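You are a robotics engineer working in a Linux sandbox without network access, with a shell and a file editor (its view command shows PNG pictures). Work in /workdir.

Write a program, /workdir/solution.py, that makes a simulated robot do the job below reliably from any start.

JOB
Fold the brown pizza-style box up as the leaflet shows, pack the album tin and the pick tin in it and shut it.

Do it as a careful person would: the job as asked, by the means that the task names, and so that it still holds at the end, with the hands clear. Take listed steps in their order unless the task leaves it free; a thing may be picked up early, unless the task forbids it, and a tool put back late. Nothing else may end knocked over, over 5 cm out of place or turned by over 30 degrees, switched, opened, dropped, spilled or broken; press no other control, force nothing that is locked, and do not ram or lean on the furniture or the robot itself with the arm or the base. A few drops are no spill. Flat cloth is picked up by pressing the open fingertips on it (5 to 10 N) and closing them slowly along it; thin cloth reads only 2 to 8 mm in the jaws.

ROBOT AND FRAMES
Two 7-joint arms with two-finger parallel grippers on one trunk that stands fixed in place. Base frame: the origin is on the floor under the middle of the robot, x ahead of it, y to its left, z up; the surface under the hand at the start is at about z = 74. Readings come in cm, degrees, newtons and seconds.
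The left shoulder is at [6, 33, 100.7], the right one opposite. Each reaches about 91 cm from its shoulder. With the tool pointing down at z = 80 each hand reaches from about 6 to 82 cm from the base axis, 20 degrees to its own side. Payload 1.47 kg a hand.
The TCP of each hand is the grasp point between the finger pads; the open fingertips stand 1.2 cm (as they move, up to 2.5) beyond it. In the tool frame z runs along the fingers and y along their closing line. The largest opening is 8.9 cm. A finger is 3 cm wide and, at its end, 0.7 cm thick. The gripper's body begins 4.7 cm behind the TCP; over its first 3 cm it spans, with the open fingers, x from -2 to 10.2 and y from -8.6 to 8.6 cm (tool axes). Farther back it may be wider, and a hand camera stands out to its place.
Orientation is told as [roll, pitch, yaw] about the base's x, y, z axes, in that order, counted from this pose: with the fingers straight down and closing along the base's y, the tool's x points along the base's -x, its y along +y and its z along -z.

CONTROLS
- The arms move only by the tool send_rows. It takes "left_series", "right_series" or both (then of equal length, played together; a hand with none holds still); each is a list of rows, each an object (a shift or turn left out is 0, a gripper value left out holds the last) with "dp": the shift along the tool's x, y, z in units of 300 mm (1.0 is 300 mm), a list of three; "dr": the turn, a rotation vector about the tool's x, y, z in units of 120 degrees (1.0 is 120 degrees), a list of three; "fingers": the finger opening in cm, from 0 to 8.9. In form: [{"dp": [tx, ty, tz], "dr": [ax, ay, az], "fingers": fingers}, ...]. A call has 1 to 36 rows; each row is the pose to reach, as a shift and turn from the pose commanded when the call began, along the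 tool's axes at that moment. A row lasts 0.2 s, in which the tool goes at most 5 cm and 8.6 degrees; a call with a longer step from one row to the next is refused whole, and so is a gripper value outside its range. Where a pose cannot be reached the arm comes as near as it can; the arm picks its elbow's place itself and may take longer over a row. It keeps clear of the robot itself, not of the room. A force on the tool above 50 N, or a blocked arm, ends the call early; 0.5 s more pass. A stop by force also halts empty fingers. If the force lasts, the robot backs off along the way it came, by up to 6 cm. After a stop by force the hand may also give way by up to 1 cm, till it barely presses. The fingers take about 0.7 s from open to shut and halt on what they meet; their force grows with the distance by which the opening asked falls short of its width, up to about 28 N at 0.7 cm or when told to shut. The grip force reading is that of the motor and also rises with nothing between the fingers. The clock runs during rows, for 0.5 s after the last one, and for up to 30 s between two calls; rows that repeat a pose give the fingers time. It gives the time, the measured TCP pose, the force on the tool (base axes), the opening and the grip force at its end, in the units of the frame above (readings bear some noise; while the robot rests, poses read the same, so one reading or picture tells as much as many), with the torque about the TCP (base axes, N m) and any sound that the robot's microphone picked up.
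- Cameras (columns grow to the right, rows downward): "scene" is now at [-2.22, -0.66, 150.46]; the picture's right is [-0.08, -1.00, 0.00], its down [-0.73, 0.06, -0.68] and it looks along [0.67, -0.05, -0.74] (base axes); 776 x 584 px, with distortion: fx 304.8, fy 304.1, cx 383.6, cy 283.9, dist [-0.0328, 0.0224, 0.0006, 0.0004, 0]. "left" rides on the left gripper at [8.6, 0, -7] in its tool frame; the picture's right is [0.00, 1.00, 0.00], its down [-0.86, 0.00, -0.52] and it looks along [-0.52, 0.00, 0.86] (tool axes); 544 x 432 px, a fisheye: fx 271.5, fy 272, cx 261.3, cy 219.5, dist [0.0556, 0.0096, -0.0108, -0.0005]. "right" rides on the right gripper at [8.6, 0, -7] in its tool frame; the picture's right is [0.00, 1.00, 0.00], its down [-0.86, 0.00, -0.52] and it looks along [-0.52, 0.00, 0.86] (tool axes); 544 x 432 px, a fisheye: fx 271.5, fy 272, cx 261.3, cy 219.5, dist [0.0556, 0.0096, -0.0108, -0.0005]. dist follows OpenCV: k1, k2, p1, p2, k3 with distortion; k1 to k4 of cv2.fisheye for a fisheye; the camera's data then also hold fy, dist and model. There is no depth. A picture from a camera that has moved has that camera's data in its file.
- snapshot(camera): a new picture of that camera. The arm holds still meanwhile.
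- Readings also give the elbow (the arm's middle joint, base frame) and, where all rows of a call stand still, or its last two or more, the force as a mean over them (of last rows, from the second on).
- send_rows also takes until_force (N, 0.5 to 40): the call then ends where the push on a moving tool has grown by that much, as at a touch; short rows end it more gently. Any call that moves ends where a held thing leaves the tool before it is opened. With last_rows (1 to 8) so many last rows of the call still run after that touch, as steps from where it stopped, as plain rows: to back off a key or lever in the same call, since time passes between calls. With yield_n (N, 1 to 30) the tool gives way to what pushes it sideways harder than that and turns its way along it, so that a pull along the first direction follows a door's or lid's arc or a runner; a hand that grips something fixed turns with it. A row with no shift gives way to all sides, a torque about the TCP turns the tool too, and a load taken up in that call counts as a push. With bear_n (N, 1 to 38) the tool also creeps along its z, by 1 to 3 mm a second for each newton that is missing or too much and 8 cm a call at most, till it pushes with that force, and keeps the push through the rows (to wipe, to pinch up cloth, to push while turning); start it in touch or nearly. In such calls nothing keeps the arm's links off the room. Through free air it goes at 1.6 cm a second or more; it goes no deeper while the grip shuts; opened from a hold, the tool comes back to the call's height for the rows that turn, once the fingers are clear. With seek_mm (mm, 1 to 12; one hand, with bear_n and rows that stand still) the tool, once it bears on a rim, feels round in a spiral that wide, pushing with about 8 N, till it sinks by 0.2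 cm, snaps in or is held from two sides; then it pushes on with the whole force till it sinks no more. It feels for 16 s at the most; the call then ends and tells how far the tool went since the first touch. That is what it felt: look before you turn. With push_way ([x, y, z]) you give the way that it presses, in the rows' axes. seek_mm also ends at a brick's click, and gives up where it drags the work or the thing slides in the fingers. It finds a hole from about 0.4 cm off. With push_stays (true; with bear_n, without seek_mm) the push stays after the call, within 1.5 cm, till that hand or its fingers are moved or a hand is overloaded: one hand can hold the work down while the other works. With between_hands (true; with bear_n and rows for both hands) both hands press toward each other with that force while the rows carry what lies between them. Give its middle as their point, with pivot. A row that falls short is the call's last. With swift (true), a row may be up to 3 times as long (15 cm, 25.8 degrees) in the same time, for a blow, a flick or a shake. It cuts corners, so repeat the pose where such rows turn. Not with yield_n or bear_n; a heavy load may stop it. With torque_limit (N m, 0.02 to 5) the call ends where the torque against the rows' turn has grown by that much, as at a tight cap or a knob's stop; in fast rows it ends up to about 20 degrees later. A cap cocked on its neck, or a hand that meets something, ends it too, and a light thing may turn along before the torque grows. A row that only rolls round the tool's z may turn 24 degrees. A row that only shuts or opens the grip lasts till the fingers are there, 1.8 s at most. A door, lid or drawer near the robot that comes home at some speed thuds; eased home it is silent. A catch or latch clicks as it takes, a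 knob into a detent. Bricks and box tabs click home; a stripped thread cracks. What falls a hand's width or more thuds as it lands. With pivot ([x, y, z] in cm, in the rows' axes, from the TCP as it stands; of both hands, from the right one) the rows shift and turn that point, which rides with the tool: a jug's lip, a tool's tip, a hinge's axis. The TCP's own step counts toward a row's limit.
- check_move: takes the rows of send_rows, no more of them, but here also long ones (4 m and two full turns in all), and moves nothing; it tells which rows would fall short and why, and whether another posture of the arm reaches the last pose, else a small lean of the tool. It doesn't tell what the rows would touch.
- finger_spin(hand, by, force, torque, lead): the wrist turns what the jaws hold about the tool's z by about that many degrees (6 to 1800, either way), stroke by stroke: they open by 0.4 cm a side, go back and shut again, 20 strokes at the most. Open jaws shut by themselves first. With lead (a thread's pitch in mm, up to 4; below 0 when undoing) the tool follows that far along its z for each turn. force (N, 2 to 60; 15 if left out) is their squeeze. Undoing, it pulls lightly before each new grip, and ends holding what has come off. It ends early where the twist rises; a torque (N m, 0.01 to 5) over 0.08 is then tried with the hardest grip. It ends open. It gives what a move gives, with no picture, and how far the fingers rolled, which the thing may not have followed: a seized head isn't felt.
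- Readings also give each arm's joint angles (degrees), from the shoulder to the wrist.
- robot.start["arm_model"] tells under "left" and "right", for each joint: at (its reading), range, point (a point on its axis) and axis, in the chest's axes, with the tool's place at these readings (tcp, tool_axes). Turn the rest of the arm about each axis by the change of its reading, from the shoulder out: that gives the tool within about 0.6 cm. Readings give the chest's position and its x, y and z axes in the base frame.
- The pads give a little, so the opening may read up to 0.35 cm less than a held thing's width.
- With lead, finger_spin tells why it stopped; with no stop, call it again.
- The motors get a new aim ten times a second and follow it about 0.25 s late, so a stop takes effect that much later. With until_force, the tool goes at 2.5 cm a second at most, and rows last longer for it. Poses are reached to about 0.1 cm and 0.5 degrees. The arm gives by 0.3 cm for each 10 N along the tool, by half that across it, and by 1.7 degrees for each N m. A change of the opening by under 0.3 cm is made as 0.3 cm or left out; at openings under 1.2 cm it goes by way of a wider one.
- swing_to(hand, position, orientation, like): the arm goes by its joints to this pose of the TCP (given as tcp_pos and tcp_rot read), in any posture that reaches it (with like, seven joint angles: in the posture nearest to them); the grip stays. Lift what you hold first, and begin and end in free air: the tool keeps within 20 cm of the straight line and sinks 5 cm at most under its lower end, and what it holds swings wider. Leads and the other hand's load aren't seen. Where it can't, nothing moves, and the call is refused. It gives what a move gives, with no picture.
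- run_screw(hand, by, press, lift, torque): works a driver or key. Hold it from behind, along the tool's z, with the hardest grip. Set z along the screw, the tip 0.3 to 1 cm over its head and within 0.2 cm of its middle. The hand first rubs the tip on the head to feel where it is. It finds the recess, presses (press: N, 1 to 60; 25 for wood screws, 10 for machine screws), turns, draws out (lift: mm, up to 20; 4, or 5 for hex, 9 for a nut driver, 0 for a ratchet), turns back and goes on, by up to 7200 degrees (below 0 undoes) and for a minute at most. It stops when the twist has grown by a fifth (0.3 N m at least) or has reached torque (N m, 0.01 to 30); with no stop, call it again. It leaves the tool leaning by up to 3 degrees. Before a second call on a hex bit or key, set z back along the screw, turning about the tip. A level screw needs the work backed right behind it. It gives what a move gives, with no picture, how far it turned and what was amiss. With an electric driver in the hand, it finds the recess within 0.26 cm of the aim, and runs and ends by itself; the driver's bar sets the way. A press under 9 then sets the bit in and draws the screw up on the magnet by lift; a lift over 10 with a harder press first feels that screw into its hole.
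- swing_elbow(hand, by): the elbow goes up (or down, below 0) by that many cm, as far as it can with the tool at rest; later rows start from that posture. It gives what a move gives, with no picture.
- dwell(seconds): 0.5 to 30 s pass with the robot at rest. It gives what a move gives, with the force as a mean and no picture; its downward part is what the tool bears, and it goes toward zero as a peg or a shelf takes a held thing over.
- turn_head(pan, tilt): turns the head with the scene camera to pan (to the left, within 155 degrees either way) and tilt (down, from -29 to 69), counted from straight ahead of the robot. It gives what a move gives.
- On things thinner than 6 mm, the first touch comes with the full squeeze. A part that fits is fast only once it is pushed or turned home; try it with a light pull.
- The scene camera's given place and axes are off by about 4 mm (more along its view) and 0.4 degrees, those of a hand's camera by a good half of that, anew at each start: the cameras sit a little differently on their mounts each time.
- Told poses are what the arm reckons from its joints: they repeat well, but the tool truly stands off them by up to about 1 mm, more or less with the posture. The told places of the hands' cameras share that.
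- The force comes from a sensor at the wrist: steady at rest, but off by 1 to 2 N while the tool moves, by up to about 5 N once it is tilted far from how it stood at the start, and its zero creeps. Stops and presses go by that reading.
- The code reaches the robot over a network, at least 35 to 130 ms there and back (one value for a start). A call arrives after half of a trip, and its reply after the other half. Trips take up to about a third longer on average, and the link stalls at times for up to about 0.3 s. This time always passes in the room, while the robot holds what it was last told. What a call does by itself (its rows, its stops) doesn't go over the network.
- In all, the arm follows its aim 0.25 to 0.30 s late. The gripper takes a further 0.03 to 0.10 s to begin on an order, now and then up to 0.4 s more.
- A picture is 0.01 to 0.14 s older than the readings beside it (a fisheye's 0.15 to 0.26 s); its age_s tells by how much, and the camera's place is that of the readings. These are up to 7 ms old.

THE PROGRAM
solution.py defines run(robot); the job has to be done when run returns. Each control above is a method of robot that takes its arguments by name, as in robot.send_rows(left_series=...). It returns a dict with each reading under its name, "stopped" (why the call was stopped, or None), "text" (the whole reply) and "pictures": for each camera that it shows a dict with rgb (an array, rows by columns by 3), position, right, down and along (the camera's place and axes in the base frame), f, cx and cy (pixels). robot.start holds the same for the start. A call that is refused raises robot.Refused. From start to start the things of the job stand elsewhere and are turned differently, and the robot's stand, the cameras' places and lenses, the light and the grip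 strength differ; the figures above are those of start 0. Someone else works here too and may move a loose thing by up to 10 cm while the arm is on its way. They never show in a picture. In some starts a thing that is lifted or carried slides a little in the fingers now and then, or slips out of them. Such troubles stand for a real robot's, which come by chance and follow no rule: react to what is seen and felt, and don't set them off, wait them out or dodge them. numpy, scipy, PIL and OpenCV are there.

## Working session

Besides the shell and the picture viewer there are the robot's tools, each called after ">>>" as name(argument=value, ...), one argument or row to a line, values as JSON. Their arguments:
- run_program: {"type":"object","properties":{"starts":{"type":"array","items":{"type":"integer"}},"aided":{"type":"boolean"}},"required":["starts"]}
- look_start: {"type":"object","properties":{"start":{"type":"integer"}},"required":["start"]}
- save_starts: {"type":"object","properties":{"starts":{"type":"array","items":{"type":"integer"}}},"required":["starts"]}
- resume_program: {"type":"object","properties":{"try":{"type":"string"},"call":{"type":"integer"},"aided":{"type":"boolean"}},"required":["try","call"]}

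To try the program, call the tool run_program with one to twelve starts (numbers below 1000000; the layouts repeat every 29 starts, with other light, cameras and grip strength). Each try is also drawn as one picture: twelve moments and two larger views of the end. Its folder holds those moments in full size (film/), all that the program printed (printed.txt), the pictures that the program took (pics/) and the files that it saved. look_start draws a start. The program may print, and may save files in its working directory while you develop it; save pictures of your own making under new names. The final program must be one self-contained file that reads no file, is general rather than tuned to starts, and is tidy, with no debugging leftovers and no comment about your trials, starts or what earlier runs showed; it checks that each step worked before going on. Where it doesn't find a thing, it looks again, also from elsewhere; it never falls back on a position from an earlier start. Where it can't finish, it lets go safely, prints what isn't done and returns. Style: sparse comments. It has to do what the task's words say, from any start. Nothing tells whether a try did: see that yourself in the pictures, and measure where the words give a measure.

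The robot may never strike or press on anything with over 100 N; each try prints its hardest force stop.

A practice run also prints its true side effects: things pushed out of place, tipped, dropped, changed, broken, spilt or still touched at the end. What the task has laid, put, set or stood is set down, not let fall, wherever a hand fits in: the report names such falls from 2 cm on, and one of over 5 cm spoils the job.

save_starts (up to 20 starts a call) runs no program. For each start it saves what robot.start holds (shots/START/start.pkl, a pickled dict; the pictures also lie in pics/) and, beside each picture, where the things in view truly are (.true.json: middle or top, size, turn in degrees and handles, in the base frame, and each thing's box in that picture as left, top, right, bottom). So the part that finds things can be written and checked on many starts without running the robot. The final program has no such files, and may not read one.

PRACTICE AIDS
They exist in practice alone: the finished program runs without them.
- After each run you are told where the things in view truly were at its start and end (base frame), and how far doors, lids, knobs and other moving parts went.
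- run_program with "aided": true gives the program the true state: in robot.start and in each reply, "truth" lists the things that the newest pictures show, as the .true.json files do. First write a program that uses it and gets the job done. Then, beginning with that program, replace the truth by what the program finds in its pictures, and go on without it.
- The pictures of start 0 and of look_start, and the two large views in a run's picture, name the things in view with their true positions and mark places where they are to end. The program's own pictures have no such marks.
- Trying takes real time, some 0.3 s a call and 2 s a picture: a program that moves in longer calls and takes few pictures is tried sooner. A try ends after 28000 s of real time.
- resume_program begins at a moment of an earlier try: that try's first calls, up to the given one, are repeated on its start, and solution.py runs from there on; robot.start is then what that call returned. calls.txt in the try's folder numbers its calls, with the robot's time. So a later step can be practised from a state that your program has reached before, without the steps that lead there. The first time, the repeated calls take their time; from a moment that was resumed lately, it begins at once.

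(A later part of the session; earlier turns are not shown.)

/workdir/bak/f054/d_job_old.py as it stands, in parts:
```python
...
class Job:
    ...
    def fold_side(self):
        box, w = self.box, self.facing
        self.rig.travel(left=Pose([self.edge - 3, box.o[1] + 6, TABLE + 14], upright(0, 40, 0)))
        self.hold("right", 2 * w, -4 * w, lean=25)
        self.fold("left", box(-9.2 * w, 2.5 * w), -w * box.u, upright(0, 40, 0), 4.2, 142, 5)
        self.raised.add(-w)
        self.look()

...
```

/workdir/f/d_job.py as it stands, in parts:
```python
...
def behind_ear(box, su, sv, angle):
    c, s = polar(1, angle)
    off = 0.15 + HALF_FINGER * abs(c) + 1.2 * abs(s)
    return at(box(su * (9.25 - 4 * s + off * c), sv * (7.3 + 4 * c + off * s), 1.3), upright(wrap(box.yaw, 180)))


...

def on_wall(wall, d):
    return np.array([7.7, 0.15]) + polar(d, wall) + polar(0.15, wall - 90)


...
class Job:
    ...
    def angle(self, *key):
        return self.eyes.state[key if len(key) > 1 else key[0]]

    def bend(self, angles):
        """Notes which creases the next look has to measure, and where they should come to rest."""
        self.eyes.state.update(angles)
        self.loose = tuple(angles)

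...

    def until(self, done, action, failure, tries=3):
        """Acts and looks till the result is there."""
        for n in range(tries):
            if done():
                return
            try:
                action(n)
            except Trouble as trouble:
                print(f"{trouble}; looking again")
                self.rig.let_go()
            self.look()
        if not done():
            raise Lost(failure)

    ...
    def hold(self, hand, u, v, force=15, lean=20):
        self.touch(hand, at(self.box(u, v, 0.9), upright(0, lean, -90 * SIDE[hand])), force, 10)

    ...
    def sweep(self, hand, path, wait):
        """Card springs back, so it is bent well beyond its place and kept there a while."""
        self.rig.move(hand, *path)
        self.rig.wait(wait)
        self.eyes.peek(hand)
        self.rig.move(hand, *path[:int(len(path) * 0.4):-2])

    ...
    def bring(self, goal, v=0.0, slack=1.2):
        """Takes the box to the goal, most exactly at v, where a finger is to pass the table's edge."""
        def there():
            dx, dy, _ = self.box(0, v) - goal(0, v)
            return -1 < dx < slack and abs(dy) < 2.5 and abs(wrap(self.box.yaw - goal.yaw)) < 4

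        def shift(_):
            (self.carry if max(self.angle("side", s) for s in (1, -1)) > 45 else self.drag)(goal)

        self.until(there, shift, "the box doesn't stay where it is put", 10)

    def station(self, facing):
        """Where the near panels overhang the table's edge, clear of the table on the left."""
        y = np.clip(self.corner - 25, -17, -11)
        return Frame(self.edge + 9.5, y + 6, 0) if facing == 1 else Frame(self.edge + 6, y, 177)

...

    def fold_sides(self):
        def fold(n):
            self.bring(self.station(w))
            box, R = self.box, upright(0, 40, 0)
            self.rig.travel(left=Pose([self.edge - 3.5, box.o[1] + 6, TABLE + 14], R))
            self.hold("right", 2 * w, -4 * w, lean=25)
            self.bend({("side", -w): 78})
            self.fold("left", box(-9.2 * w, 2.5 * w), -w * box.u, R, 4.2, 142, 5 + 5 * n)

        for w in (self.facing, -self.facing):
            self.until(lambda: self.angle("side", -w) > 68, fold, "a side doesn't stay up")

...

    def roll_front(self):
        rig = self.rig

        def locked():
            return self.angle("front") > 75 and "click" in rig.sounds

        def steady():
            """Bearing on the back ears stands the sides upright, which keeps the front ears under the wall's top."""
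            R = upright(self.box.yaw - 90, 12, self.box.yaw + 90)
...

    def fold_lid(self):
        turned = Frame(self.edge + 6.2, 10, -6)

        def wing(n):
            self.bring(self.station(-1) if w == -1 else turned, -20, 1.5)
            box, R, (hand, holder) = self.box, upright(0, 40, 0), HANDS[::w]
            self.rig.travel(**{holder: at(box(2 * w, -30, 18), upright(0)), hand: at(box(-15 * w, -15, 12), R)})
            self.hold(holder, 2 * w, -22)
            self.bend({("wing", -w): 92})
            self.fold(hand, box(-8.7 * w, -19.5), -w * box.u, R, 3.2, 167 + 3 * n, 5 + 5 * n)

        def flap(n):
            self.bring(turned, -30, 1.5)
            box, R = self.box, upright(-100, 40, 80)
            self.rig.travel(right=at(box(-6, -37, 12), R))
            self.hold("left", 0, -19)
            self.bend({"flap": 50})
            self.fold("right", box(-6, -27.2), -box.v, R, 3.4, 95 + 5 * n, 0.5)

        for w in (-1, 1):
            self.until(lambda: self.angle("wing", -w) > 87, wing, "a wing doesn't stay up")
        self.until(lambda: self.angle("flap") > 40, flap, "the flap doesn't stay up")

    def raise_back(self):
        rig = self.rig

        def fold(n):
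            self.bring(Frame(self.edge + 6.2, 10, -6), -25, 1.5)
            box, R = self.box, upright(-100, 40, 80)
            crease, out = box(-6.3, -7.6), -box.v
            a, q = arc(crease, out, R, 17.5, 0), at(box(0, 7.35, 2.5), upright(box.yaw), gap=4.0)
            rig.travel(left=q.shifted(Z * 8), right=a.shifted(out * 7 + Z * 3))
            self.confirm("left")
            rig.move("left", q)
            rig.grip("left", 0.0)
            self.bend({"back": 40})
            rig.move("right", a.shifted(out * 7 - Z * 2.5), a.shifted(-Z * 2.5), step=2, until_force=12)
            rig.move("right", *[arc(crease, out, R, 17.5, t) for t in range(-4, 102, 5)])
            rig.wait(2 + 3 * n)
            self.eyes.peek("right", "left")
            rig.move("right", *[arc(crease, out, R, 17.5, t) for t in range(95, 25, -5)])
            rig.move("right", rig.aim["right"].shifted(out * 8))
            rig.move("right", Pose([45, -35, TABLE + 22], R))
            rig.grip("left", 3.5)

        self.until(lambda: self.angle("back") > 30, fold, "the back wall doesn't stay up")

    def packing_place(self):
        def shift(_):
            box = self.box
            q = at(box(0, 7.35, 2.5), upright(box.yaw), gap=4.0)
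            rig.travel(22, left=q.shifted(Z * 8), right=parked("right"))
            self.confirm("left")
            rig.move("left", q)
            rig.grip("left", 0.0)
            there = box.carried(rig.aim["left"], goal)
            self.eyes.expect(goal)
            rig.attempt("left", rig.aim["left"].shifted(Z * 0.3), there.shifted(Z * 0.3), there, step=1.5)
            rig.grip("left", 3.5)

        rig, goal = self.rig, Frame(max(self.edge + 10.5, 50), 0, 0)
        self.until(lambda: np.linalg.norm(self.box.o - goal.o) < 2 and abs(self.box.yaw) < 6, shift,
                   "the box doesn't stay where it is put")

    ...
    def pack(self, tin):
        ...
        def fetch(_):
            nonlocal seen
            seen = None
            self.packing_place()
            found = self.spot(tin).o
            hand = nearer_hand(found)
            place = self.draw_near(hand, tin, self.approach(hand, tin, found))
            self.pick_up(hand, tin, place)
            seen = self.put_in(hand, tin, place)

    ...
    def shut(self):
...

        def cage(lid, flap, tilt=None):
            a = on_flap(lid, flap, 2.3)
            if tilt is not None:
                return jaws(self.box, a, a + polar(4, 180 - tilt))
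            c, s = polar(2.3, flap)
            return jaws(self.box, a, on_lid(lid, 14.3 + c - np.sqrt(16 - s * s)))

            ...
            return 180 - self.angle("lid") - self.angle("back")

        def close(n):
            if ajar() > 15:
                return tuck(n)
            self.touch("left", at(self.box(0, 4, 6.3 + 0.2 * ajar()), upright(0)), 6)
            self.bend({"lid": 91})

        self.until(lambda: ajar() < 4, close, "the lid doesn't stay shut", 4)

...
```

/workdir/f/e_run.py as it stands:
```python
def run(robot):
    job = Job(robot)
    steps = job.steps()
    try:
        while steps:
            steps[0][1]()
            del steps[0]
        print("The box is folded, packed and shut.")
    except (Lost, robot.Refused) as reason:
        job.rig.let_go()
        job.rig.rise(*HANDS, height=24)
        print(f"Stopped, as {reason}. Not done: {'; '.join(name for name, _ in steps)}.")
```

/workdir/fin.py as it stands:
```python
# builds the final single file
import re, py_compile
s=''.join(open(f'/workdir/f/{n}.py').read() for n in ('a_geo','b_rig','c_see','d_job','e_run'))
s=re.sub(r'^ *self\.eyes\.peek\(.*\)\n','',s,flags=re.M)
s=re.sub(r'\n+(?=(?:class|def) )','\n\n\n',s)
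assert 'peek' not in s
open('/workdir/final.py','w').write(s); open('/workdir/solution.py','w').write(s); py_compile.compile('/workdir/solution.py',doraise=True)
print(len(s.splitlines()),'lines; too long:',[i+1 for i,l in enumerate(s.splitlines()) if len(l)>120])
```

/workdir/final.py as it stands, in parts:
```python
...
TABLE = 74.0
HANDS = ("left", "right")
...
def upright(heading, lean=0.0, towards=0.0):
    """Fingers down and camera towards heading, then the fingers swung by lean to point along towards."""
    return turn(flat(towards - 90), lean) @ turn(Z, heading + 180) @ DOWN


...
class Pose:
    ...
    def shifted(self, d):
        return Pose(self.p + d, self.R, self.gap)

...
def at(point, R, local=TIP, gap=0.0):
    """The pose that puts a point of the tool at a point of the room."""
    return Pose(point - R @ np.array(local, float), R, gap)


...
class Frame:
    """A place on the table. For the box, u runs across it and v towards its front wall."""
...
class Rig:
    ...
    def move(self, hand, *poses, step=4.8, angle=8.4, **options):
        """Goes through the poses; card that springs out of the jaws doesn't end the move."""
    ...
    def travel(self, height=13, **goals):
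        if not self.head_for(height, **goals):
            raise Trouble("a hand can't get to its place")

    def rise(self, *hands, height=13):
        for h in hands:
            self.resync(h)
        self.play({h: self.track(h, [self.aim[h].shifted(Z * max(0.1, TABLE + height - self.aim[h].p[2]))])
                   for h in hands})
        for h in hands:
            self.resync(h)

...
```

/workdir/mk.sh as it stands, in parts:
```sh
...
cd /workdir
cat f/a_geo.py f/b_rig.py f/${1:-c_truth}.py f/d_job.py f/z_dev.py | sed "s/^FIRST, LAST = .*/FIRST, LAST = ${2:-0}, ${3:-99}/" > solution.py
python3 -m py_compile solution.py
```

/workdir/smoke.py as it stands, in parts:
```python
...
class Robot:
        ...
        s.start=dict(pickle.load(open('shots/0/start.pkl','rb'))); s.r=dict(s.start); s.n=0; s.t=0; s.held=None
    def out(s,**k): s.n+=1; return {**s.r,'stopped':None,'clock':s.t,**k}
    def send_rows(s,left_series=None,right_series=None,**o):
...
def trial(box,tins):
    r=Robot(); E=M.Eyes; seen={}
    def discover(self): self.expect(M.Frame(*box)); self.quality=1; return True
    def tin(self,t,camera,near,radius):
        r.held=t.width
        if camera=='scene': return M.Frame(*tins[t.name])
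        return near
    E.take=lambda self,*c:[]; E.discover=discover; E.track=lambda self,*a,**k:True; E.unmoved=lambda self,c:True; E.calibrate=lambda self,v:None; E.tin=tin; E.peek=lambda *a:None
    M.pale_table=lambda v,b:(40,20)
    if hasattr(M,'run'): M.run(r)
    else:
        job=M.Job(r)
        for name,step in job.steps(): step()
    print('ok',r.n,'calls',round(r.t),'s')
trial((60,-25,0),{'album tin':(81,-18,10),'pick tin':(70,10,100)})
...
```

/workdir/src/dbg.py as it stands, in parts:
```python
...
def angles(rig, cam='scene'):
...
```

View /workdir/v.png

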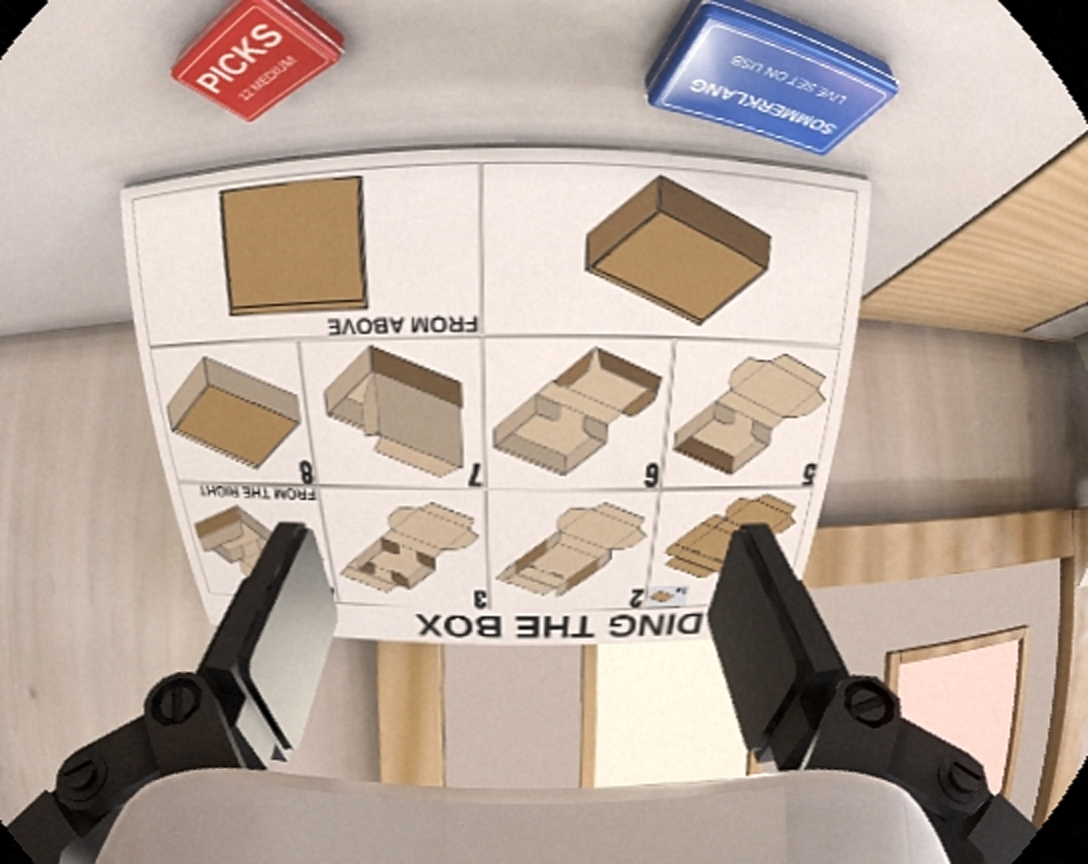

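```bash
cd /workdir; python3 fin.py; cp final.py /tmp/before.py; mkdir -p bak/f061; cp f/*.py bak/f061/; python3 - <<'E'
s=open('f/d_job.py').read()
a=s.index("    def fold_sides(self):"); b=s.index("    def roll_front(self):")
s=s[:a]+'''    def fold_side(self, facing):
        """Folds up the side that is nearer to the robot when the box faces that way."""
        def fold(n):
            self.bring(self.station(facing))
            box, R = self.box, upright(0, 40, 0)
            self.rig.travel(left=Pose([self.edge - 3.5, box.o[1] + 6, TABLE + 14], R))
            self.hold("right", 2 * facing, -4 * facing, lean=25)
            self.bend({("side", -facing): 78})
            self.fold("left", box(-9.2 * facing, 2.5 * facing), -facing * box.u, R, 4.2, 142, 5 + 5 * n)

        self.until(lambda: self.angle("side", -facing) > 68, fold, "a side doesn't stay up")

    def fold_sides(self):
        for facing in (self.facing, -self.facing):
            self.fold_side(facing)

    def fold_ear_pair(self, sv, peak, least):
        def open_ones():
            return [su for su in (1, -1) if self.angle("ear", su, sv) < least]

        def fold(n):
            self.bring(self.station(-1), slack=2)
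            hand, holder = HANDS[::-sv]
            ears = open_ones()
            self.hold(holder, 0, -3.5 * sv, lean=25)
            self.bend({("ear", su, sv): least + 6 for su in ears})
            for su in ears:
                path = [behind_ear(self.box, su, sv, t) for t in np.linspace(-20, peak + 4 * n, 22)]
                self.rig.travel(**{hand: path[0]})
                self.sweep(hand, path, 4 + 5 * n)
                self.rig.rise(hand)

        self.until(lambda: not open_ones(), fold, "an ear doesn't stay in")

    def fold_ears(self):
        self.fold_ear_pair(1, peak=148, least=77)
        self.fold_ear_pair(-1, peak=166, least=87)

    def raise_front(self):
        def stand_by():
            self.bring(self.station(-1), 15, 1.0)
            R = upright(-100, 40, 80)
            self.rig.travel(right=at(self.box(8.3, 24, 12), R))
            return self.box, R

        def top(n):
            box, R = stand_by()
            self.hold("left", -0.5, 10, force=18)
            self.bend({"top": 60})
            self.fold("right", box(8.3, 13.2), box.v, R, 4.3, 120, 2 + 3 * n)

        def wall(n):
            box, R = stand_by()
            self.hold("left", -1, -4, lean=15)
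            self.bend({"front": 45})
            self.fold("right", box(8.3, 7.7), box.v, R, 4.0, 90, 2 + 3 * n, clear=7.5)
            self.rig.move("right", self.rig.aim["right"].shifted(box.v * 5 + Z * 2))

        self.until(lambda: self.angle("top") > 45, top, "the front wall's top doesn't take its bend")
        self.until(lambda: self.angle("front") > 35, wall, "the front wall doesn't take its bend")

'''+s[b:]
a=s.index("    def fold_lid(self):"); b=s.index("    def raise_back(self):")
s=s[:a]+'''    def lid_station(self):
        """Where the lid lies on the right, its near corner over the table's edge."""
        return Frame(self.edge + 6.2, 10, -6)

    def fold_wing(self, facing, station):
        def fold(n):
            self.bring(station, -20, 1.5)
            box, R, (hand, holder) = self.box, upright(0, 40, 0), HANDS[::facing]
            self.rig.travel(**{holder: at(box(2 * facing, -30, 18), upright(0)),
                               hand: at(box(-15 * facing, -15, 12), R)})
            self.hold(holder, 2 * facing, -22)
            self.bend({("wing", -facing): 92})
            self.fold(hand, box(-8.7 * facing, -19.5), -facing * box.u, R, 3.2, 167 + 3 * n, 5 + 5 * n)

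        self.until(lambda: self.angle("wing", -facing) > 87, fold, "a wing doesn't stay up")

    def fold_lid(self):
        def flap(n):
            self.bring(self.lid_station(), -30, 1.5)
            box, R = self.box, upright(-100, 40, 80)
            self.rig.travel(right=at(box(-6, -37, 12), R))
            self.hold("left", 0, -19)
            self.bend({"flap": 50})
            self.fold("right", box(-6, -27.2), -box.v, R, 3.4, 95 + 5 * n, 0.5)

        self.fold_wing(-1, self.station(-1))
        self.fold_wing(1, self.lid_station())
        self.until(lambda: self.angle("flap") > 40, flap, "the flap doesn't stay up")

'''+s[b:]
def sub(a,b):
    global s
    assert s.count(a)==1,a; s=s.replace(a,b)
sub("self.bring(Frame(self.edge + 6.2, 10, -6), -25, 1.5)","self.bring(self.lid_station(), -25, 1.5)")
sub("    def until(self, done, action, failure, tries=3):","    def until(self, done, action, failure, tries=4):")
sub('''close, "the lid doesn't stay shut", 4)''','''close, "the lid doesn't stay shut")''')
sub('''        def cage(lid, flap, tilt=None):
''','''        def cage(lid, flap, tilt=None):
            """One fingertip on the flap and one on the lid, which sets both their angles."""
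''')
sub('''    def packing_place(self):
        def shift(_):
''','''    def bring_to_pack(self):
        """Slides the box by its front wall to where it stands wholly on the table."""
        def shift(_):
''')
sub("            self.packing_place()\n","            self.bring_to_pack()\n")
sub('''        rig, goal = self.rig, Frame(max(self.edge + 10.5, 50), 0, 0)
        self.until(''','''        self.until(''')
sub('''wholly on the table."""
''','''wholly on the table."""
        rig, goal = self.rig, Frame(max(self.edge + 10.5, 50), 0, 0)

''')
sub('''def on_wall(wall, d):
''','''def on_wall(wall, d):
    """The (v, z) of a point on the front wall's outside, d from its crease."""
''')
open('f/d_job.py','w').write(s)
s=open('f/e_run.py').read()
sub("except (Lost, robot.Refused) as reason:","except Exception as reason:")
sub('''f"Stopped, as {reason}. Not''','''f"Stopped: {reason}. Not''')
open('f/e_run.py','w').write(s)
s=open('fin.py').read()
sub("assert 'peek'","s=s.replace('self.quality','quality')\nassert 'peek'")
open('fin.py','w').write(s)
s=open('smoke.py').read()
sub("    def out(s,**k): s.n+=1;","    def out(s,**k): s.n+=1; s.h=hash((getattr(s,'h',0),tuple(np.round(s.r['left_tcp_pos']+s.r['right_tcp_pos']+s.r['left_tcp_rot']+s.r['right_tcp_rot'],3)),round(s.t,2)));")
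sub("round(r.t),'s')","round(r.t),'s',r.h)")
open('smoke.py','w').write(s)
E
python3 fin.py; python3 smoke.py /tmp/before.py; python3 smoke.py final.py; python3 -m pyflakes final.py 2>&1 | head; grep -n '#' final.py; tail -32 final.py
```

```text
1230 lines; too long: []
1252 lines; too long: []
The box is folded, packed and shut.
ok 274 calls 499 s 4476605655927300403
The box is folded, packed and shut.
ok 290 calls 523 s 2207690565320862557
The box is folded, packed and shut.
ok 274 calls 499 s 4476605655927300403
The box is folded, packed and shut.
ok 290 calls 523 s 2207690565320862557
python3.13: No module named pyflakes
303:        pieces = [p for p in pieces if not (p[0][1] > 18.6 and 2.5 < abs(p[0][0]) < 7)]  # the tabs
782:        # The card lags behind the fingers. It is drawn nearer first, away from the things behind it.
        def ajar():
            return 180 - self.angle("lid") - self.angle("back")

        def close(n):
            if ajar() > 15:
                return tuck(n)
            self.touch("left", at(self.box(0, 4, 6.3 + 0.2 * ajar()), upright(0)), 6)
            self.bend({"lid": 91})

        self.until(lambda: ajar() < 4, close, "the lid doesn't stay shut")

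    def steps(self):
        return [("find the box", self.survey), ("bring it to the table's edge", self.calibrate),
                ("fold the sides up", self.fold_sides), ("fold the ears in", self.fold_ears),
                ("raise the front wall", self.raise_front), ("roll and lock the inner wall", self.roll_front),
                ("fold the lid's wings and flap", self.fold_lid), ("raise the back wall", self.raise_back),
                *[(f"pack the {tin.name}", lambda tin=tin: self.pack(tin)) for tin in TINS],
                ("shut the lid", self.shut)]


def run(robot):
    job = Job(robot)
    steps = job.steps()
    try:
        while steps:
            steps[0][1]()
            del steps[0]
        print("The box is folded, packed and shut.")
    except Exception as reason:
        job.rig.let_go()
        job.rig.rise(*HANDS, height=24)
        print(f"Stopped: {reason}. Not done: {'; '.join(name for name, _ in steps)}.")
```

>>> run_program(
  starts=[290,291,292,295,298,299,302,304,308,310,315,317],
)

```text
start 290: the program ran to its end; ended at 701 s after 405 calls; force stops 0; side effects: none; picture: runs/062_start290/film.png
truly, at the start (base frame, cm): brown pizza-style box middle [61.2, -7.5, 74.1], turned -179.0 degrees; album tin middle [82.6, 0.3, 74.9], turned -102.0 degrees; brown pizza-style box inside top [61.2, -7.6, 74.3], turned -179.0 degrees; pick tin middle [81.2, -20.4, 74.8], turned 120.0 degrees; brown pizza-style box right front ear middle [49.2, 2.6, 74.1], turned to -0.0 degrees (shut 90.0, open 0.0); brown pizza-style box inner wall middle [61.0, 8.8, 74.1], turned to -0.0 degrees (shut 90.0, open 0.0); brown pizza-style box wall top middle [61.0, 5.8, 74.1], turned to -0.0 degrees (shut 90.0, open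 0.0); brown pizza-style box front wall middle [61.0, 2.9, 74.1], turned to -0.0 degrees (shut 90.0, open 0.0); brown pizza-style box right side middle [49.3, -7.6, 74.1], turned to -0.0 degrees (shut 90.0, open 0.0); brown pizza-style box right back ear middle [49.5, -17.9, 74.1], turned to 0.0 degrees (shut 90.0, open 0.0); brown pizza-style box right lid wing middle [50.7, -28.1, 74.1], turned to 0.0 degrees (shut 90.0, open 0.0); brown pizza-style box left front ear middle [72.8, 2.9, 74.1], turned to -0.0 degrees (shut 90.0, open 0.0); mallet stick middle [75.8, 27.6, 75.9], turned -90.0 degrees; brown pizza-style box back wall middle [61.3, -17.8, 74.1], turned to -0.0 degrees (shut 90.0, open 0.0); brown pizza-style box lid middle [61.4, -27.6, 74.1], turned to 0.0 degrees (shut 90.0, open 0.0); mallet stick middle [75.8, 32.5, 75.9], turned -90.0 degrees
truly, at the end (base frame, cm): brown pizza-style box middle [50.5, 0.4, 74.1], turned 180.0 degrees; brown pizza-style box wall top middle [50.5, 7.8, 79.5], turned to 90.4 degrees (shut 90.0, open 0.0); brown pizza-style box lid flap middle [50.5, 7.0, 77.3], turned to 87.5 degrees (shut 90.0, open 0.0); brown pizza-style box front wall middle [50.5, 8.1, 76.8], turned to 89.5 degrees (shut 90.0, open 0.0); brown pizza-style box inner wall middle [50.5, 7.4, 76.8], turned to 88.8 degrees (shut 90.0, open 0.0); brown pizza-style box lid middle [50.5, -0.3, 79.5], turned to 92.2 degrees (shut 90.0, open 0.0); brown pizza-style box left front ear middle [56.7, 7.7, 76.8], turned to 89.6 degrees (shut 90.0, open 0.0); brown pizza-style box right lid wing middle [41.9, 0.1, 77.4], turned to 93.4 degrees (shut 90.0, open 0.0); brown pizza-style box left lid wing middle [59.1, 0.0, 77.4], turned to 92.0 degrees (shut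 90.0, open 0.0); brown pizza-style box back wall middle [50.4, -7.3, 76.8], turned to 87.6 degrees (shut 90.0, open 0.0); brown pizza-style box right side middle [41.4, 0.5, 76.8], turned to 91.1 degrees (shut 90.0, open 0.0); brown pizza-style box left side middle [59.6, 0.4, 76.8], turned to 90.4 degrees (shut 90.0, open 0.0); brown pizza-style box left back ear middle [56.6, -7.0, 76.8], turned to 89.5 degrees (shut 90.0, open 0.0); mallet stick middle [75.8, 27.6, 75.9], turned -90.0 degrees; mallet stick middle [75.8, 32.5, 75.9], turned -90.0 degrees; stick rest middle [75.8, 30.0, 75.0], turned -90.0 degrees
truly, parts that move: brown pizza-style box right front ear turns from 90 (shut) to 0 (open) degrees: -0 at the start, -2.6 to 141.2 on the way, 89.6 at the end; brown pizza-style box inner wall turns from 90 (shut) to 0 (open) degrees: -0 at the start, -0 to 107.7 on the way, 88.8 at the end; brown pizza-style box wall top turns from 90 (shut) to 0 (open) degrees: -0 at the start, -0 to 113 on the way, 90.4 at the end; brown pizza-style box front wall turns from 90 (shut) to 0 (open) degrees: -0 at the start, -0 to 90.5 on the way, 89.5 at the end; brown pizza-style box right side turns from 90 (shut) to 0 (open) degrees: -0 at the start, -0 to 135.8 on the way, 91.1 at the end; brown pizza-style box right back ear turns from 90 (shut) to 0 (open) degrees: 0 at the start, -2.6 to 157.5 on the way, 89.5 at the end; brown pizza-style box right lid wing turns from 90 (shut) to 0 (open) degrees: 0 at the start, 0 to 160.6 on the way, 93.4 at the end; brown pizza-style box left front ear turns from 90 (shut) to 0 (open) degrees: -0 at the start, -3.9 to 147.5 on the way, 89.6 at the end
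The box is folded, packed and shut.

start 291: the program ran to its end; ended at 758 s after 423 calls; force stops 0; side effects: none; picture: runs/062_start291/film.png
truly, at the start (base frame, cm): brown pizza-style box middle [64.0, -14.0, 74.1], turned 10.0 degrees; album tin middle [81.9, -5.7, 74.9], turned -106.0 degrees; brown pizza-style box inside top [64.0, -13.8, 74.3], turned 10.0 degrees; pick tin middle [81.4, -29.2, 74.8], turned 108.0 degrees; brown pizza-style box left front ear middle [54.2, -26.2, 74.1], turned to -0.0 degrees (shut 90.0, open 0.0); brown pizza-style box left lid wing middle [49.8, 4.3, 74.1], turned to 0.0 degrees (shut 90.0, open 0.0); brown pizza-style box left side middle [52.4, -16.1, 74.1], turned to -0.0 degrees (shut 90.0, open 0.0); brown pizza-style box lid flap middle [58.8, 15.0, 74.1], turned to -0.0 degrees (shut 90.0, open 0.0); brown pizza-style box front wall middle [65.8, -24.2, 74.1], turned to -0.0 degrees (shut 90.0, open 0.0); brown pizza-style box wall top middle [66.3, -27.1, 74.1], turned to 0.0 degrees (shut 90.0, open 0.0); brown pizza-style box lid middle [60.4, 5.8, 74.1], turned to 0.0 degrees (shut 90.0, open 0.0); brown pizza-style box inner wall middle [66.8, -30.0, 74.1], turned to 0.0 degrees (shut 90.0, open 0.0); brown pizza-style box left back ear middle [50.6, -6.0, 74.1], turned to 0.0 degrees (shut 90.0, open 0.0); brown pizza-style box back wall middle [62.2, -3.8, 74.1], turned to 0.0 degrees (shut 90.0, open 0.0); brown pizza-style box right lid wing middle [70.9, 8.0, 74.1], turned to 0.0 degrees (shut 90.0, open 0.0); mallet stick middle [75.8, 17.6, 75.9], turned -90.0 degrees
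truly, at the end (base frame, cm): brown pizza-style box middle [50.4, 0.2, 74.1], turned 180.0 degrees; brown pizza-style box wall top middle [50.4, 7.6, 79.5], turned to 89.4 degrees (shut 90.0, open 0.0); brown pizza-style box lid flap middle [50.4, 6.7, 77.3], turned to 87.5 degrees (shut 90.0, open 0.0); brown pizza-style box front wall middle [50.5, 7.9, 76.8], turned to 89.5 degrees (shut 90.0, open 0.0); brown pizza-style box inner wall middle [50.4, 7.2, 76.8], turned to 89.8 degrees (shut 90.0, open 0.0); brown pizza-style box lid middle [50.4, -0.5, 79.5], turned to 92.2 degrees (shut 90.0, open 0.0); brown pizza-style box left front ear middle [56.6, 7.5, 76.8], turned to 89.6 degrees (shut 90.0, open 0.0); brown pizza-style box left lid wing middle [59.0, -0.2, 77.5], turned to 93.0 degrees (shut 90.0, open 0.0); brown pizza-style box right lid wing middle [41.9, -0.1, 77.5], turned to 95.1 degrees (shut 90.0, open 0.0); brown pizza-style box back wall middle [50.4, -7.6, 76.8], turned to 87.6 degrees (shut 90.0, open 0.0); brown pizza-style box left side middle [59.6, 0.2, 76.8], turned to 90.4 degrees (shut 90.0, open 0.0); brown pizza-style box right side middle [41.3, 0.2, 76.8], turned to 91.1 degrees (shut 90.0, open 0.0); brown pizza-style box left back ear middle [56.6, -7.2, 76.8], turned to 89.5 degrees (shut 90.0, open 0.0); mallet stick middle [75.8, 17.6, 75.9], turned -90.0 degrees; mallet head middle [64.3, 32.5, 75.1], turned 90.0 degrees; mallet stick middle [75.8, 22.5, 75.9], turned -90.0 degrees
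truly, parts that move: brown pizza-style box left front ear turns from 90 (shut) to 0 (open) degrees: -0 at the start, -5.4 to 147.9 on the way, 89.6 at the end; brown pizza-style box left lid wing turns from 90 (shut) to 0 (open) degrees: 0 at the start, 0 to 159.3 on the way, 93 at the end; brown pizza-style box left side turns from 90 (shut) to 0 (open) degrees: -0 at the start, -0 to 137.3 on the way, 90.4 at the end; brown pizza-style box lid flap turns from 90 (shut) to 0 (open) degrees: -0 at the start, -0 to 108.1 on the way, 87.5 at the end; brown pizza-style box front wall turns from 90 (shut) to 0 (open) degrees: -0 at the start, -0 to 90.5 on the way, 89.5 at the end; brown pizza-style box wall top turns from 90 (shut) to 0 (open) degrees: 0 at the start, 0 to 109.4 on the way, 89.4 at the end; brown pizza-style box lid turns from 90 (shut) to 0 (open) degrees: 0 at the start, -0.1 to 92.2 on the way, 92.2 at the end; brown pizza-style box inner wall turns from 90 (shut) to 0 (open) degrees: 0 at the start, 0 to 111 on the way, 89.8 at the end
The box is folded, packed and shut.

start 292: the program ran to its end; ended at 761 s after 425 calls; force stops 0; side effects: none; picture: runs/062_start292/film.png
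truly, at the start (base frame, cm): brown pizza-style box middle [60.5, -24.9, 74.1], turned -180.0 degrees; album tin middle [81.2, -17.8, 74.9], turned 1.0 degrees; brown pizza-style box inside top [60.5, -25.0, 74.3], turned -180.0 degrees; pick tin middle [82.3, -29.4, 74.8], turned -151.0 degrees; brown pizza-style box right back ear middle [48.8, -35.2, 74.1], turned to 0.0 degrees (shut 90.0, open 0.0); brown pizza-style box right side middle [48.7, -25.0, 74.1], turned to 0.0 degrees (shut 90.0, open 0.0); brown pizza-style box right lid wing middle [49.9, -45.4, 74.1], turned to 0.0 degrees (shut 90.0, open 0.0); brown pizza-style box right front ear middle [48.6, -14.7, 74.1], turned to -0.0 degrees (shut 90.0, open 0.0); brown pizza-style box inner wall middle [60.4, -8.6, 74.1], turned to -0.0 degrees (shut 90.0, open 0.0); brown pizza-style box back wall middle [60.6, -35.2, 74.1], turned to -0.0 degrees (shut 90.0, open 0.0); brown pizza-style box wall top middle [60.4, -11.6, 74.1], turned to -0.0 degrees (shut 90.0, open 0.0); brown pizza-style box lid middle [60.6, -45.0, 74.1], turned to 0.0 degrees (shut 90.0, open 0.0); brown pizza-style box front wall middle [60.4, -14.5, 74.1], turned to -0.0 degrees (shut 90.0, open 0.0); brown pizza-style box lid flap middle [60.7, -54.3, 74.1], turned to 0.0 degrees (shut 90.0, open 0.0); mallet stick middle [75.8, 17.6, 75.9], turned -90.0 degrees; brown pizza-style box left back ear middle [72.4, -35.0, 74.1], turned to 0.0 degrees (shut 90.0, open 0.0)
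truly, at the end (base frame, cm): brown pizza-style box middle [50.8, 0.4, 74.1], turned 180.0 degrees; brown pizza-style box wall top middle [50.8, 7.7, 79.5], turned to 89.2 degrees (shut 90.0, open 0.0); brown pizza-style box lid flap middle [50.8, 6.9, 77.4], turned to 87.7 degrees (shut 90.0, open 0.0); brown pizza-style box front wall middle [50.8, 8.0, 76.8], turned to 89.5 degrees (shut 90.0, open 0.0); brown pizza-style box inner wall middle [50.8, 7.3, 76.8], turned to 90.1 degrees (shut 90.0, open 0.0); brown pizza-style box lid middle [50.8, -0.4, 79.5], turned to 92.0 degrees (shut 90.0, open 0.0); brown pizza-style box left front ear middle [57.0, 7.7, 76.8], turned to 89.6 degrees (shut 90.0, open 0.0); brown pizza-style box left lid wing middle [59.4, 0.0, 77.5], turned to 92.4 degrees (shut 90.0, open 0.0); brown pizza-style box right lid wing middle [42.3, 0.0, 77.5], turned to 94.7 degrees (shut 90.0, open 0.0); brown pizza-style box left side middle [60.0, 0.4, 76.8], turned to 90.7 degrees (shut 90.0, open 0.0); brown pizza-style box back wall middle [50.8, -7.4, 76.8], turned to 87.6 degrees (shut 90.0, open 0.0); brown pizza-style box right side middle [41.7, 0.4, 76.8], turned to 91.1 degrees (shut 90.0, open 0.0); brown pizza-style box left back ear middle [57.0, -7.0, 76.8], turned to 89.5 degrees (shut 90.0, open 0.0); mallet stick middle [75.8, 17.6, 75.9], turned -90.0 degrees; mallet stick middle [75.8, 22.5, 75.9], turned -90.0 degrees; mallet head middle [64.3, 32.5, 75.1], turned 90.0 degrees
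truly, parts that move: brown pizza-style box right back ear turns from 90 (shut) to 0 (open) degrees: 0 at the start, -2.4 to 158.3 on the way, 89.5 at the end; brown pizza-style box right side turns from 90 (shut) to 0 (open) degrees: 0 at the start, 0 to 135.6 on the way, 91.1 at the end; brown pizza-style box right lid wing turns from 90 (shut) to 0 (open) degrees: 0 at the start, 0 to 162.2 on the way, 94.7 at the end; brown pizza-style box right front ear turns from 90 (shut) to 0 (open) degrees: -0 at the start, -2.4 to 140.3 on the way, 89.6 at the end; brown pizza-style box inner wall turns from 90 (shut) to 0 (open) degrees: -0 at the start, -0 to 111.7 on the way, 90.1 at the end; brown pizza-style box back wall turns from 90 (shut) to 0 (open) degrees: -0 at the start, -0.6 to 90.5 on the way, 87.6 at the end; brown pizza-style box wall top turns from 90 (shut) to 0 (open) degrees: -0 at the start, -0 to 111.5 on the way, 89.2 at the end; brown pizza-style box lid turns from 90 (shut) to 0 (open) degrees: 0 at the start, -0.2 to 92 on the way, 92 at the end
The box is folded, packed and shut.

start 295: the program ran to its end; ended at 792 s after 443 calls; force stops 0; side effects: none; picture: runs/062_start295/film.png
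truly, at the start (base frame, cm): brown pizza-style box middle [59.0, 8.6, 74.1], turned 162.0 degrees; album tin middle [83.8, 16.9, 74.9], turned 34.0 degrees; brown pizza-style box inside top [58.9, 8.5, 74.3], turned 162.0 degrees; pick tin middle [72.0, -16.8, 74.8], turned -112.0 degrees; brown pizza-style box inner wall middle [64.1, 24.1, 74.1], turned to 0.0 degrees (shut 90.0, open 0.0); brown pizza-style box right front ear middle [51.0, 22.1, 74.1], turned to 0.0 degrees (shut 90.0, open 0.0); brown pizza-style box wall top middle [63.2, 21.3, 74.1], turned to -0.0 degrees (shut 90.0, open 0.0); mallet stick middle [75.8, 32.6, 75.9], turned -90.0 degrees; mallet stick middle [75.8, 37.5, 75.9], turned -90.0 degrees; mallet head middle [64.3, 47.5, 75.1], turned 90.0 degrees; brown pizza-style box front wall middle [62.2, 18.5, 74.1], turned to -0.0 degrees (shut 90.0, open 0.0); mallet head middle [69.8, 44.5, 75.1], turned 90.0 degrees; stick rest middle [75.8, 35.0, 75.0], turned -90.0 degrees; yellow resonator tube middle [76.3, 44.5, 76.9], turned 90.0 degrees; green resonator tube middle [69.8, 50.8, 76.4], turned 90.0 degrees; brown pizza-style box right side middle [47.8, 12.4, 74.1], turned to 0.0 degrees (shut 90.0, open 0.0)
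truly, at the end (base frame, cm): brown pizza-style box middle [50.6, 0.5, 74.1], turned -180.0 degrees; brown pizza-style box wall top middle [50.5, 7.9, 79.5], turned to 89.1 degrees (shut 90.0, open 0.0); brown pizza-style box lid flap middle [50.5, 7.1, 77.1], turned to 86.7 degrees (shut 90.0, open 0.0); brown pizza-style box front wall middle [50.5, 8.2, 76.8], turned to 89.5 degrees (shut 90.0, open 0.0); brown pizza-style box inner wall middle [50.5, 7.5, 76.9], turned to 90.2 degrees (shut 90.0, open 0.0); brown pizza-style box lid middle [50.6, -0.2, 79.4], turned to 93.0 degrees (shut 90.0, open 0.0); brown pizza-style box left front ear middle [56.7, 7.9, 76.8], turned to 89.6 degrees (shut 90.0, open 0.0); brown pizza-style box left lid wing middle [59.2, 0.2, 77.3], turned to 93.8 degrees (shut 90.0, open 0.0); brown pizza-style box right lid wing middle [42.0, 0.1, 77.3], turned to 93.8 degrees (shut 90.0, open 0.0); brown pizza-style box back wall middle [50.7, -7.2, 76.8], turned to 87.7 degrees (shut 90.0, open 0.0); brown pizza-style box left side middle [59.7, 0.6, 76.8], turned to 90.0 degrees (shut 90.0, open 0.0); brown pizza-style box right side middle [41.5, 0.5, 76.8], turned to 91.1 degrees (shut 90.0, open 0.0); brown pizza-style box left back ear middle [56.9, -6.8, 76.8], turned to 89.5 degrees (shut 90.0, open 0.0); mallet stick middle [75.8, 32.6, 75.9], turned -90.0 degrees; mallet stick middle [75.8, 37.5, 75.9], turned -90.0 degrees; stick rest middle [75.8, 35.0, 75.0], turned -90.0 degrees
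truly, parts that move: brown pizza-style box inner wall turns from 90 (shut) to 0 (open) degrees: 0 at the start, 0 to 111.1 on the way, 90.2 at the end; brown pizza-style box right front ear turns from 90 (shut) to 0 (open) degrees: 0 at the start, -3.3 to 144.7 on the way, 89.6 at the end; brown pizza-style box wall top turns from 90 (shut) to 0 (open) degrees: -0 at the start, -0 to 112 on the way, 89.1 at the end; brown pizza-style box front wall turns from 90 (shut) to 0 (open) degrees: -0 at the start, -0 to 90.5 on the way, 89.5 at the end; brown pizza-style box right side turns from 90 (shut) to 0 (open) degrees: 0 at the start, 0 to 136.2 on the way, 91.1 at the end; brown pizza-style box right back ear turns from 90 (shut) to 0 (open) degrees: 0 at the start, -3.3 to 158.7 on the way, 89.5 at the end; brown pizza-style box left front ear turns from 90 (shut) to 0 (open) degrees: -0 at the start, -2 to 150.6 on the way, 89.6 at the end; brown pizza-style box lid flap turns from 90 (shut) to 0 (open) degrees: 0 at the start, 0 to 111 on the way, 86.7 at the end
The box is folded, packed and shut.

start 298: the program ran to its end; ended at 735 s after 408 calls; force stops 0; side effects: none; picture: runs/062_start298/film.png
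truly, at the start (base frame, cm): brown pizza-style box middle [54.1, -2.6, 74.1], turned -15.0 degrees; album tin middle [81.5, 11.6, 74.9], turned -82.0 degrees; brown pizza-style box inside top [54.2, -2.4, 74.3], turned -15.0 degrees; pick tin middle [80.9, -15.5, 74.8], turned 15.0 degrees; brown pizza-style box inner wall middle [50.0, -18.3, 74.1], turned to 0.0 degrees (shut 90.0, open 0.0); brown pizza-style box wall top middle [50.7, -15.4, 74.1], turned to -0.0 degrees (shut 90.0, open 0.0); brown pizza-style box right front ear middle [62.9, -15.5, 74.1], turned to -0.0 degrees (shut 90.0, open 0.0); brown pizza-style box front wall middle [51.5, -12.6, 74.1], turned to -0.0 degrees (shut 90.0, open 0.0); brown pizza-style box left back ear middle [45.3, 10.4, 74.1], turned to 0.0 degrees (shut 90.0, open 0.0); brown pizza-style box left front ear middle [40.1, -9.5, 74.1], turned to -0.0 degrees (shut 90.0, open 0.0); brown pizza-style box right side middle [65.6, -5.6, 74.1], turned to 0.0 degrees (shut 90.0, open 0.0); brown pizza-style box left side middle [42.7, 0.4, 74.1], turned to -0.0 degrees (shut 90.0, open 0.0); brown pizza-style box left lid wing middle [49.0, 19.9, 74.1], turned to 0.0 degrees (shut 90.0, open 0.0); brown pizza-style box back wall middle [56.8, 7.4, 74.1], turned to 0.0 degrees (shut 90.0, open 0.0); brown pizza-style box lid middle [59.3, 16.9, 74.1], turned to 0.0 degrees (shut 90.0, open 0.0); brown pizza-style box right back ear middle [68.2, 4.3, 74.1], turned to 0.0 degrees (shut 90.0, open 0.0)
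truly, at the end (base frame, cm): brown pizza-style box middle [50.5, 0.4, 74.1], turned -180.0 degrees; brown pizza-style box wall top middle [50.5, 7.8, 79.5], turned to 89.9 degrees (shut 90.0, open 0.0); brown pizza-style box lid flap middle [50.5, 6.9, 77.1], turned to 86.8 degrees (shut 90.0, open 0.0); brown pizza-style box front wall middle [50.5, 8.1, 76.8], turned to 89.5 degrees (shut 90.0, open 0.0); brown pizza-style box inner wall middle [50.5, 7.4, 76.8], turned to 89.4 degrees (shut 90.0, open 0.0); brown pizza-style box lid middle [50.5, -0.3, 79.4], turned to 92.9 degrees (shut 90.0, open 0.0); brown pizza-style box left front ear middle [56.7, 7.8, 76.8], turned to 89.6 degrees (shut 90.0, open 0.0); brown pizza-style box left lid wing middle [59.1, 0.1, 77.3], turned to 93.3 degrees (shut 90.0, open 0.0); brown pizza-style box right lid wing middle [42.0, 0.0, 77.3], turned to 93.5 degrees (shut 90.0, open 0.0); brown pizza-style box left side middle [59.7, 0.5, 76.8], turned to 90.4 degrees (shut 90.0, open 0.0); brown pizza-style box right side middle [41.4, 0.4, 76.8], turned to 91.1 degrees (shut 90.0, open 0.0); brown pizza-style box back wall middle [50.6, -7.3, 76.8], turned to 87.7 degrees (shut 90.0, open 0.0); brown pizza-style box left back ear middle [56.8, -6.9, 76.8], turned to 89.5 degrees (shut 90.0, open 0.0); mallet stick middle [75.8, 32.6, 75.9], turned -90.0 degrees; mallet stick middle [75.8, 37.5, 75.9], turned -90.0 degrees; stick rest middle [75.8, 35.0, 75.0], turned -90.0 degrees
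truly, parts that move: brown pizza-style box inner wall turns from 90 (shut) to 0 (open) degrees: 0 at the start, 0 to 110.2 on the way, 89.4 at the end; brown pizza-style box wall top turns from 90 (shut) to 0 (open) degrees: -0 at the start, -0 to 110.5 on the way, 89.9 at the end; brown pizza-style box right front ear turns from 90 (shut) to 0 (open) degrees: -0 at the start, -2.7 to 141.2 on the way, 89.6 at the end; brown pizza-style box front wall turns from 90 (shut) to 0 (open) degrees: -0 at the start, -0 to 90.5 on the way, 89.5 at the end; brown pizza-style box left back ear turns from 90 (shut) to 0 (open) degrees: 0 at the start, -3.2 to 161.9 on the way, 89.5 at the end; brown pizza-style box left front ear turns from 90 (shut) to 0 (open) degrees: -0 at the start, -3.2 to 146.3 on the way, 89.6 at the end; brown pizza-style box right side turns from 90 (shut) to 0 (open) degrees: 0 at the start, 0 to 135.8 on the way, 91.1 at the end; brown pizza-style box left side turns from 90 (shut) to 0 (open) degrees: -0 at the start, -0 to 136.1 on the way, 90.4 at the end
The box is folded, packed and shut.

start 299: the program ran to its end; ended at 721 s after 406 calls; force stops 0; side effects: none; picture: runs/062_start299/film.png
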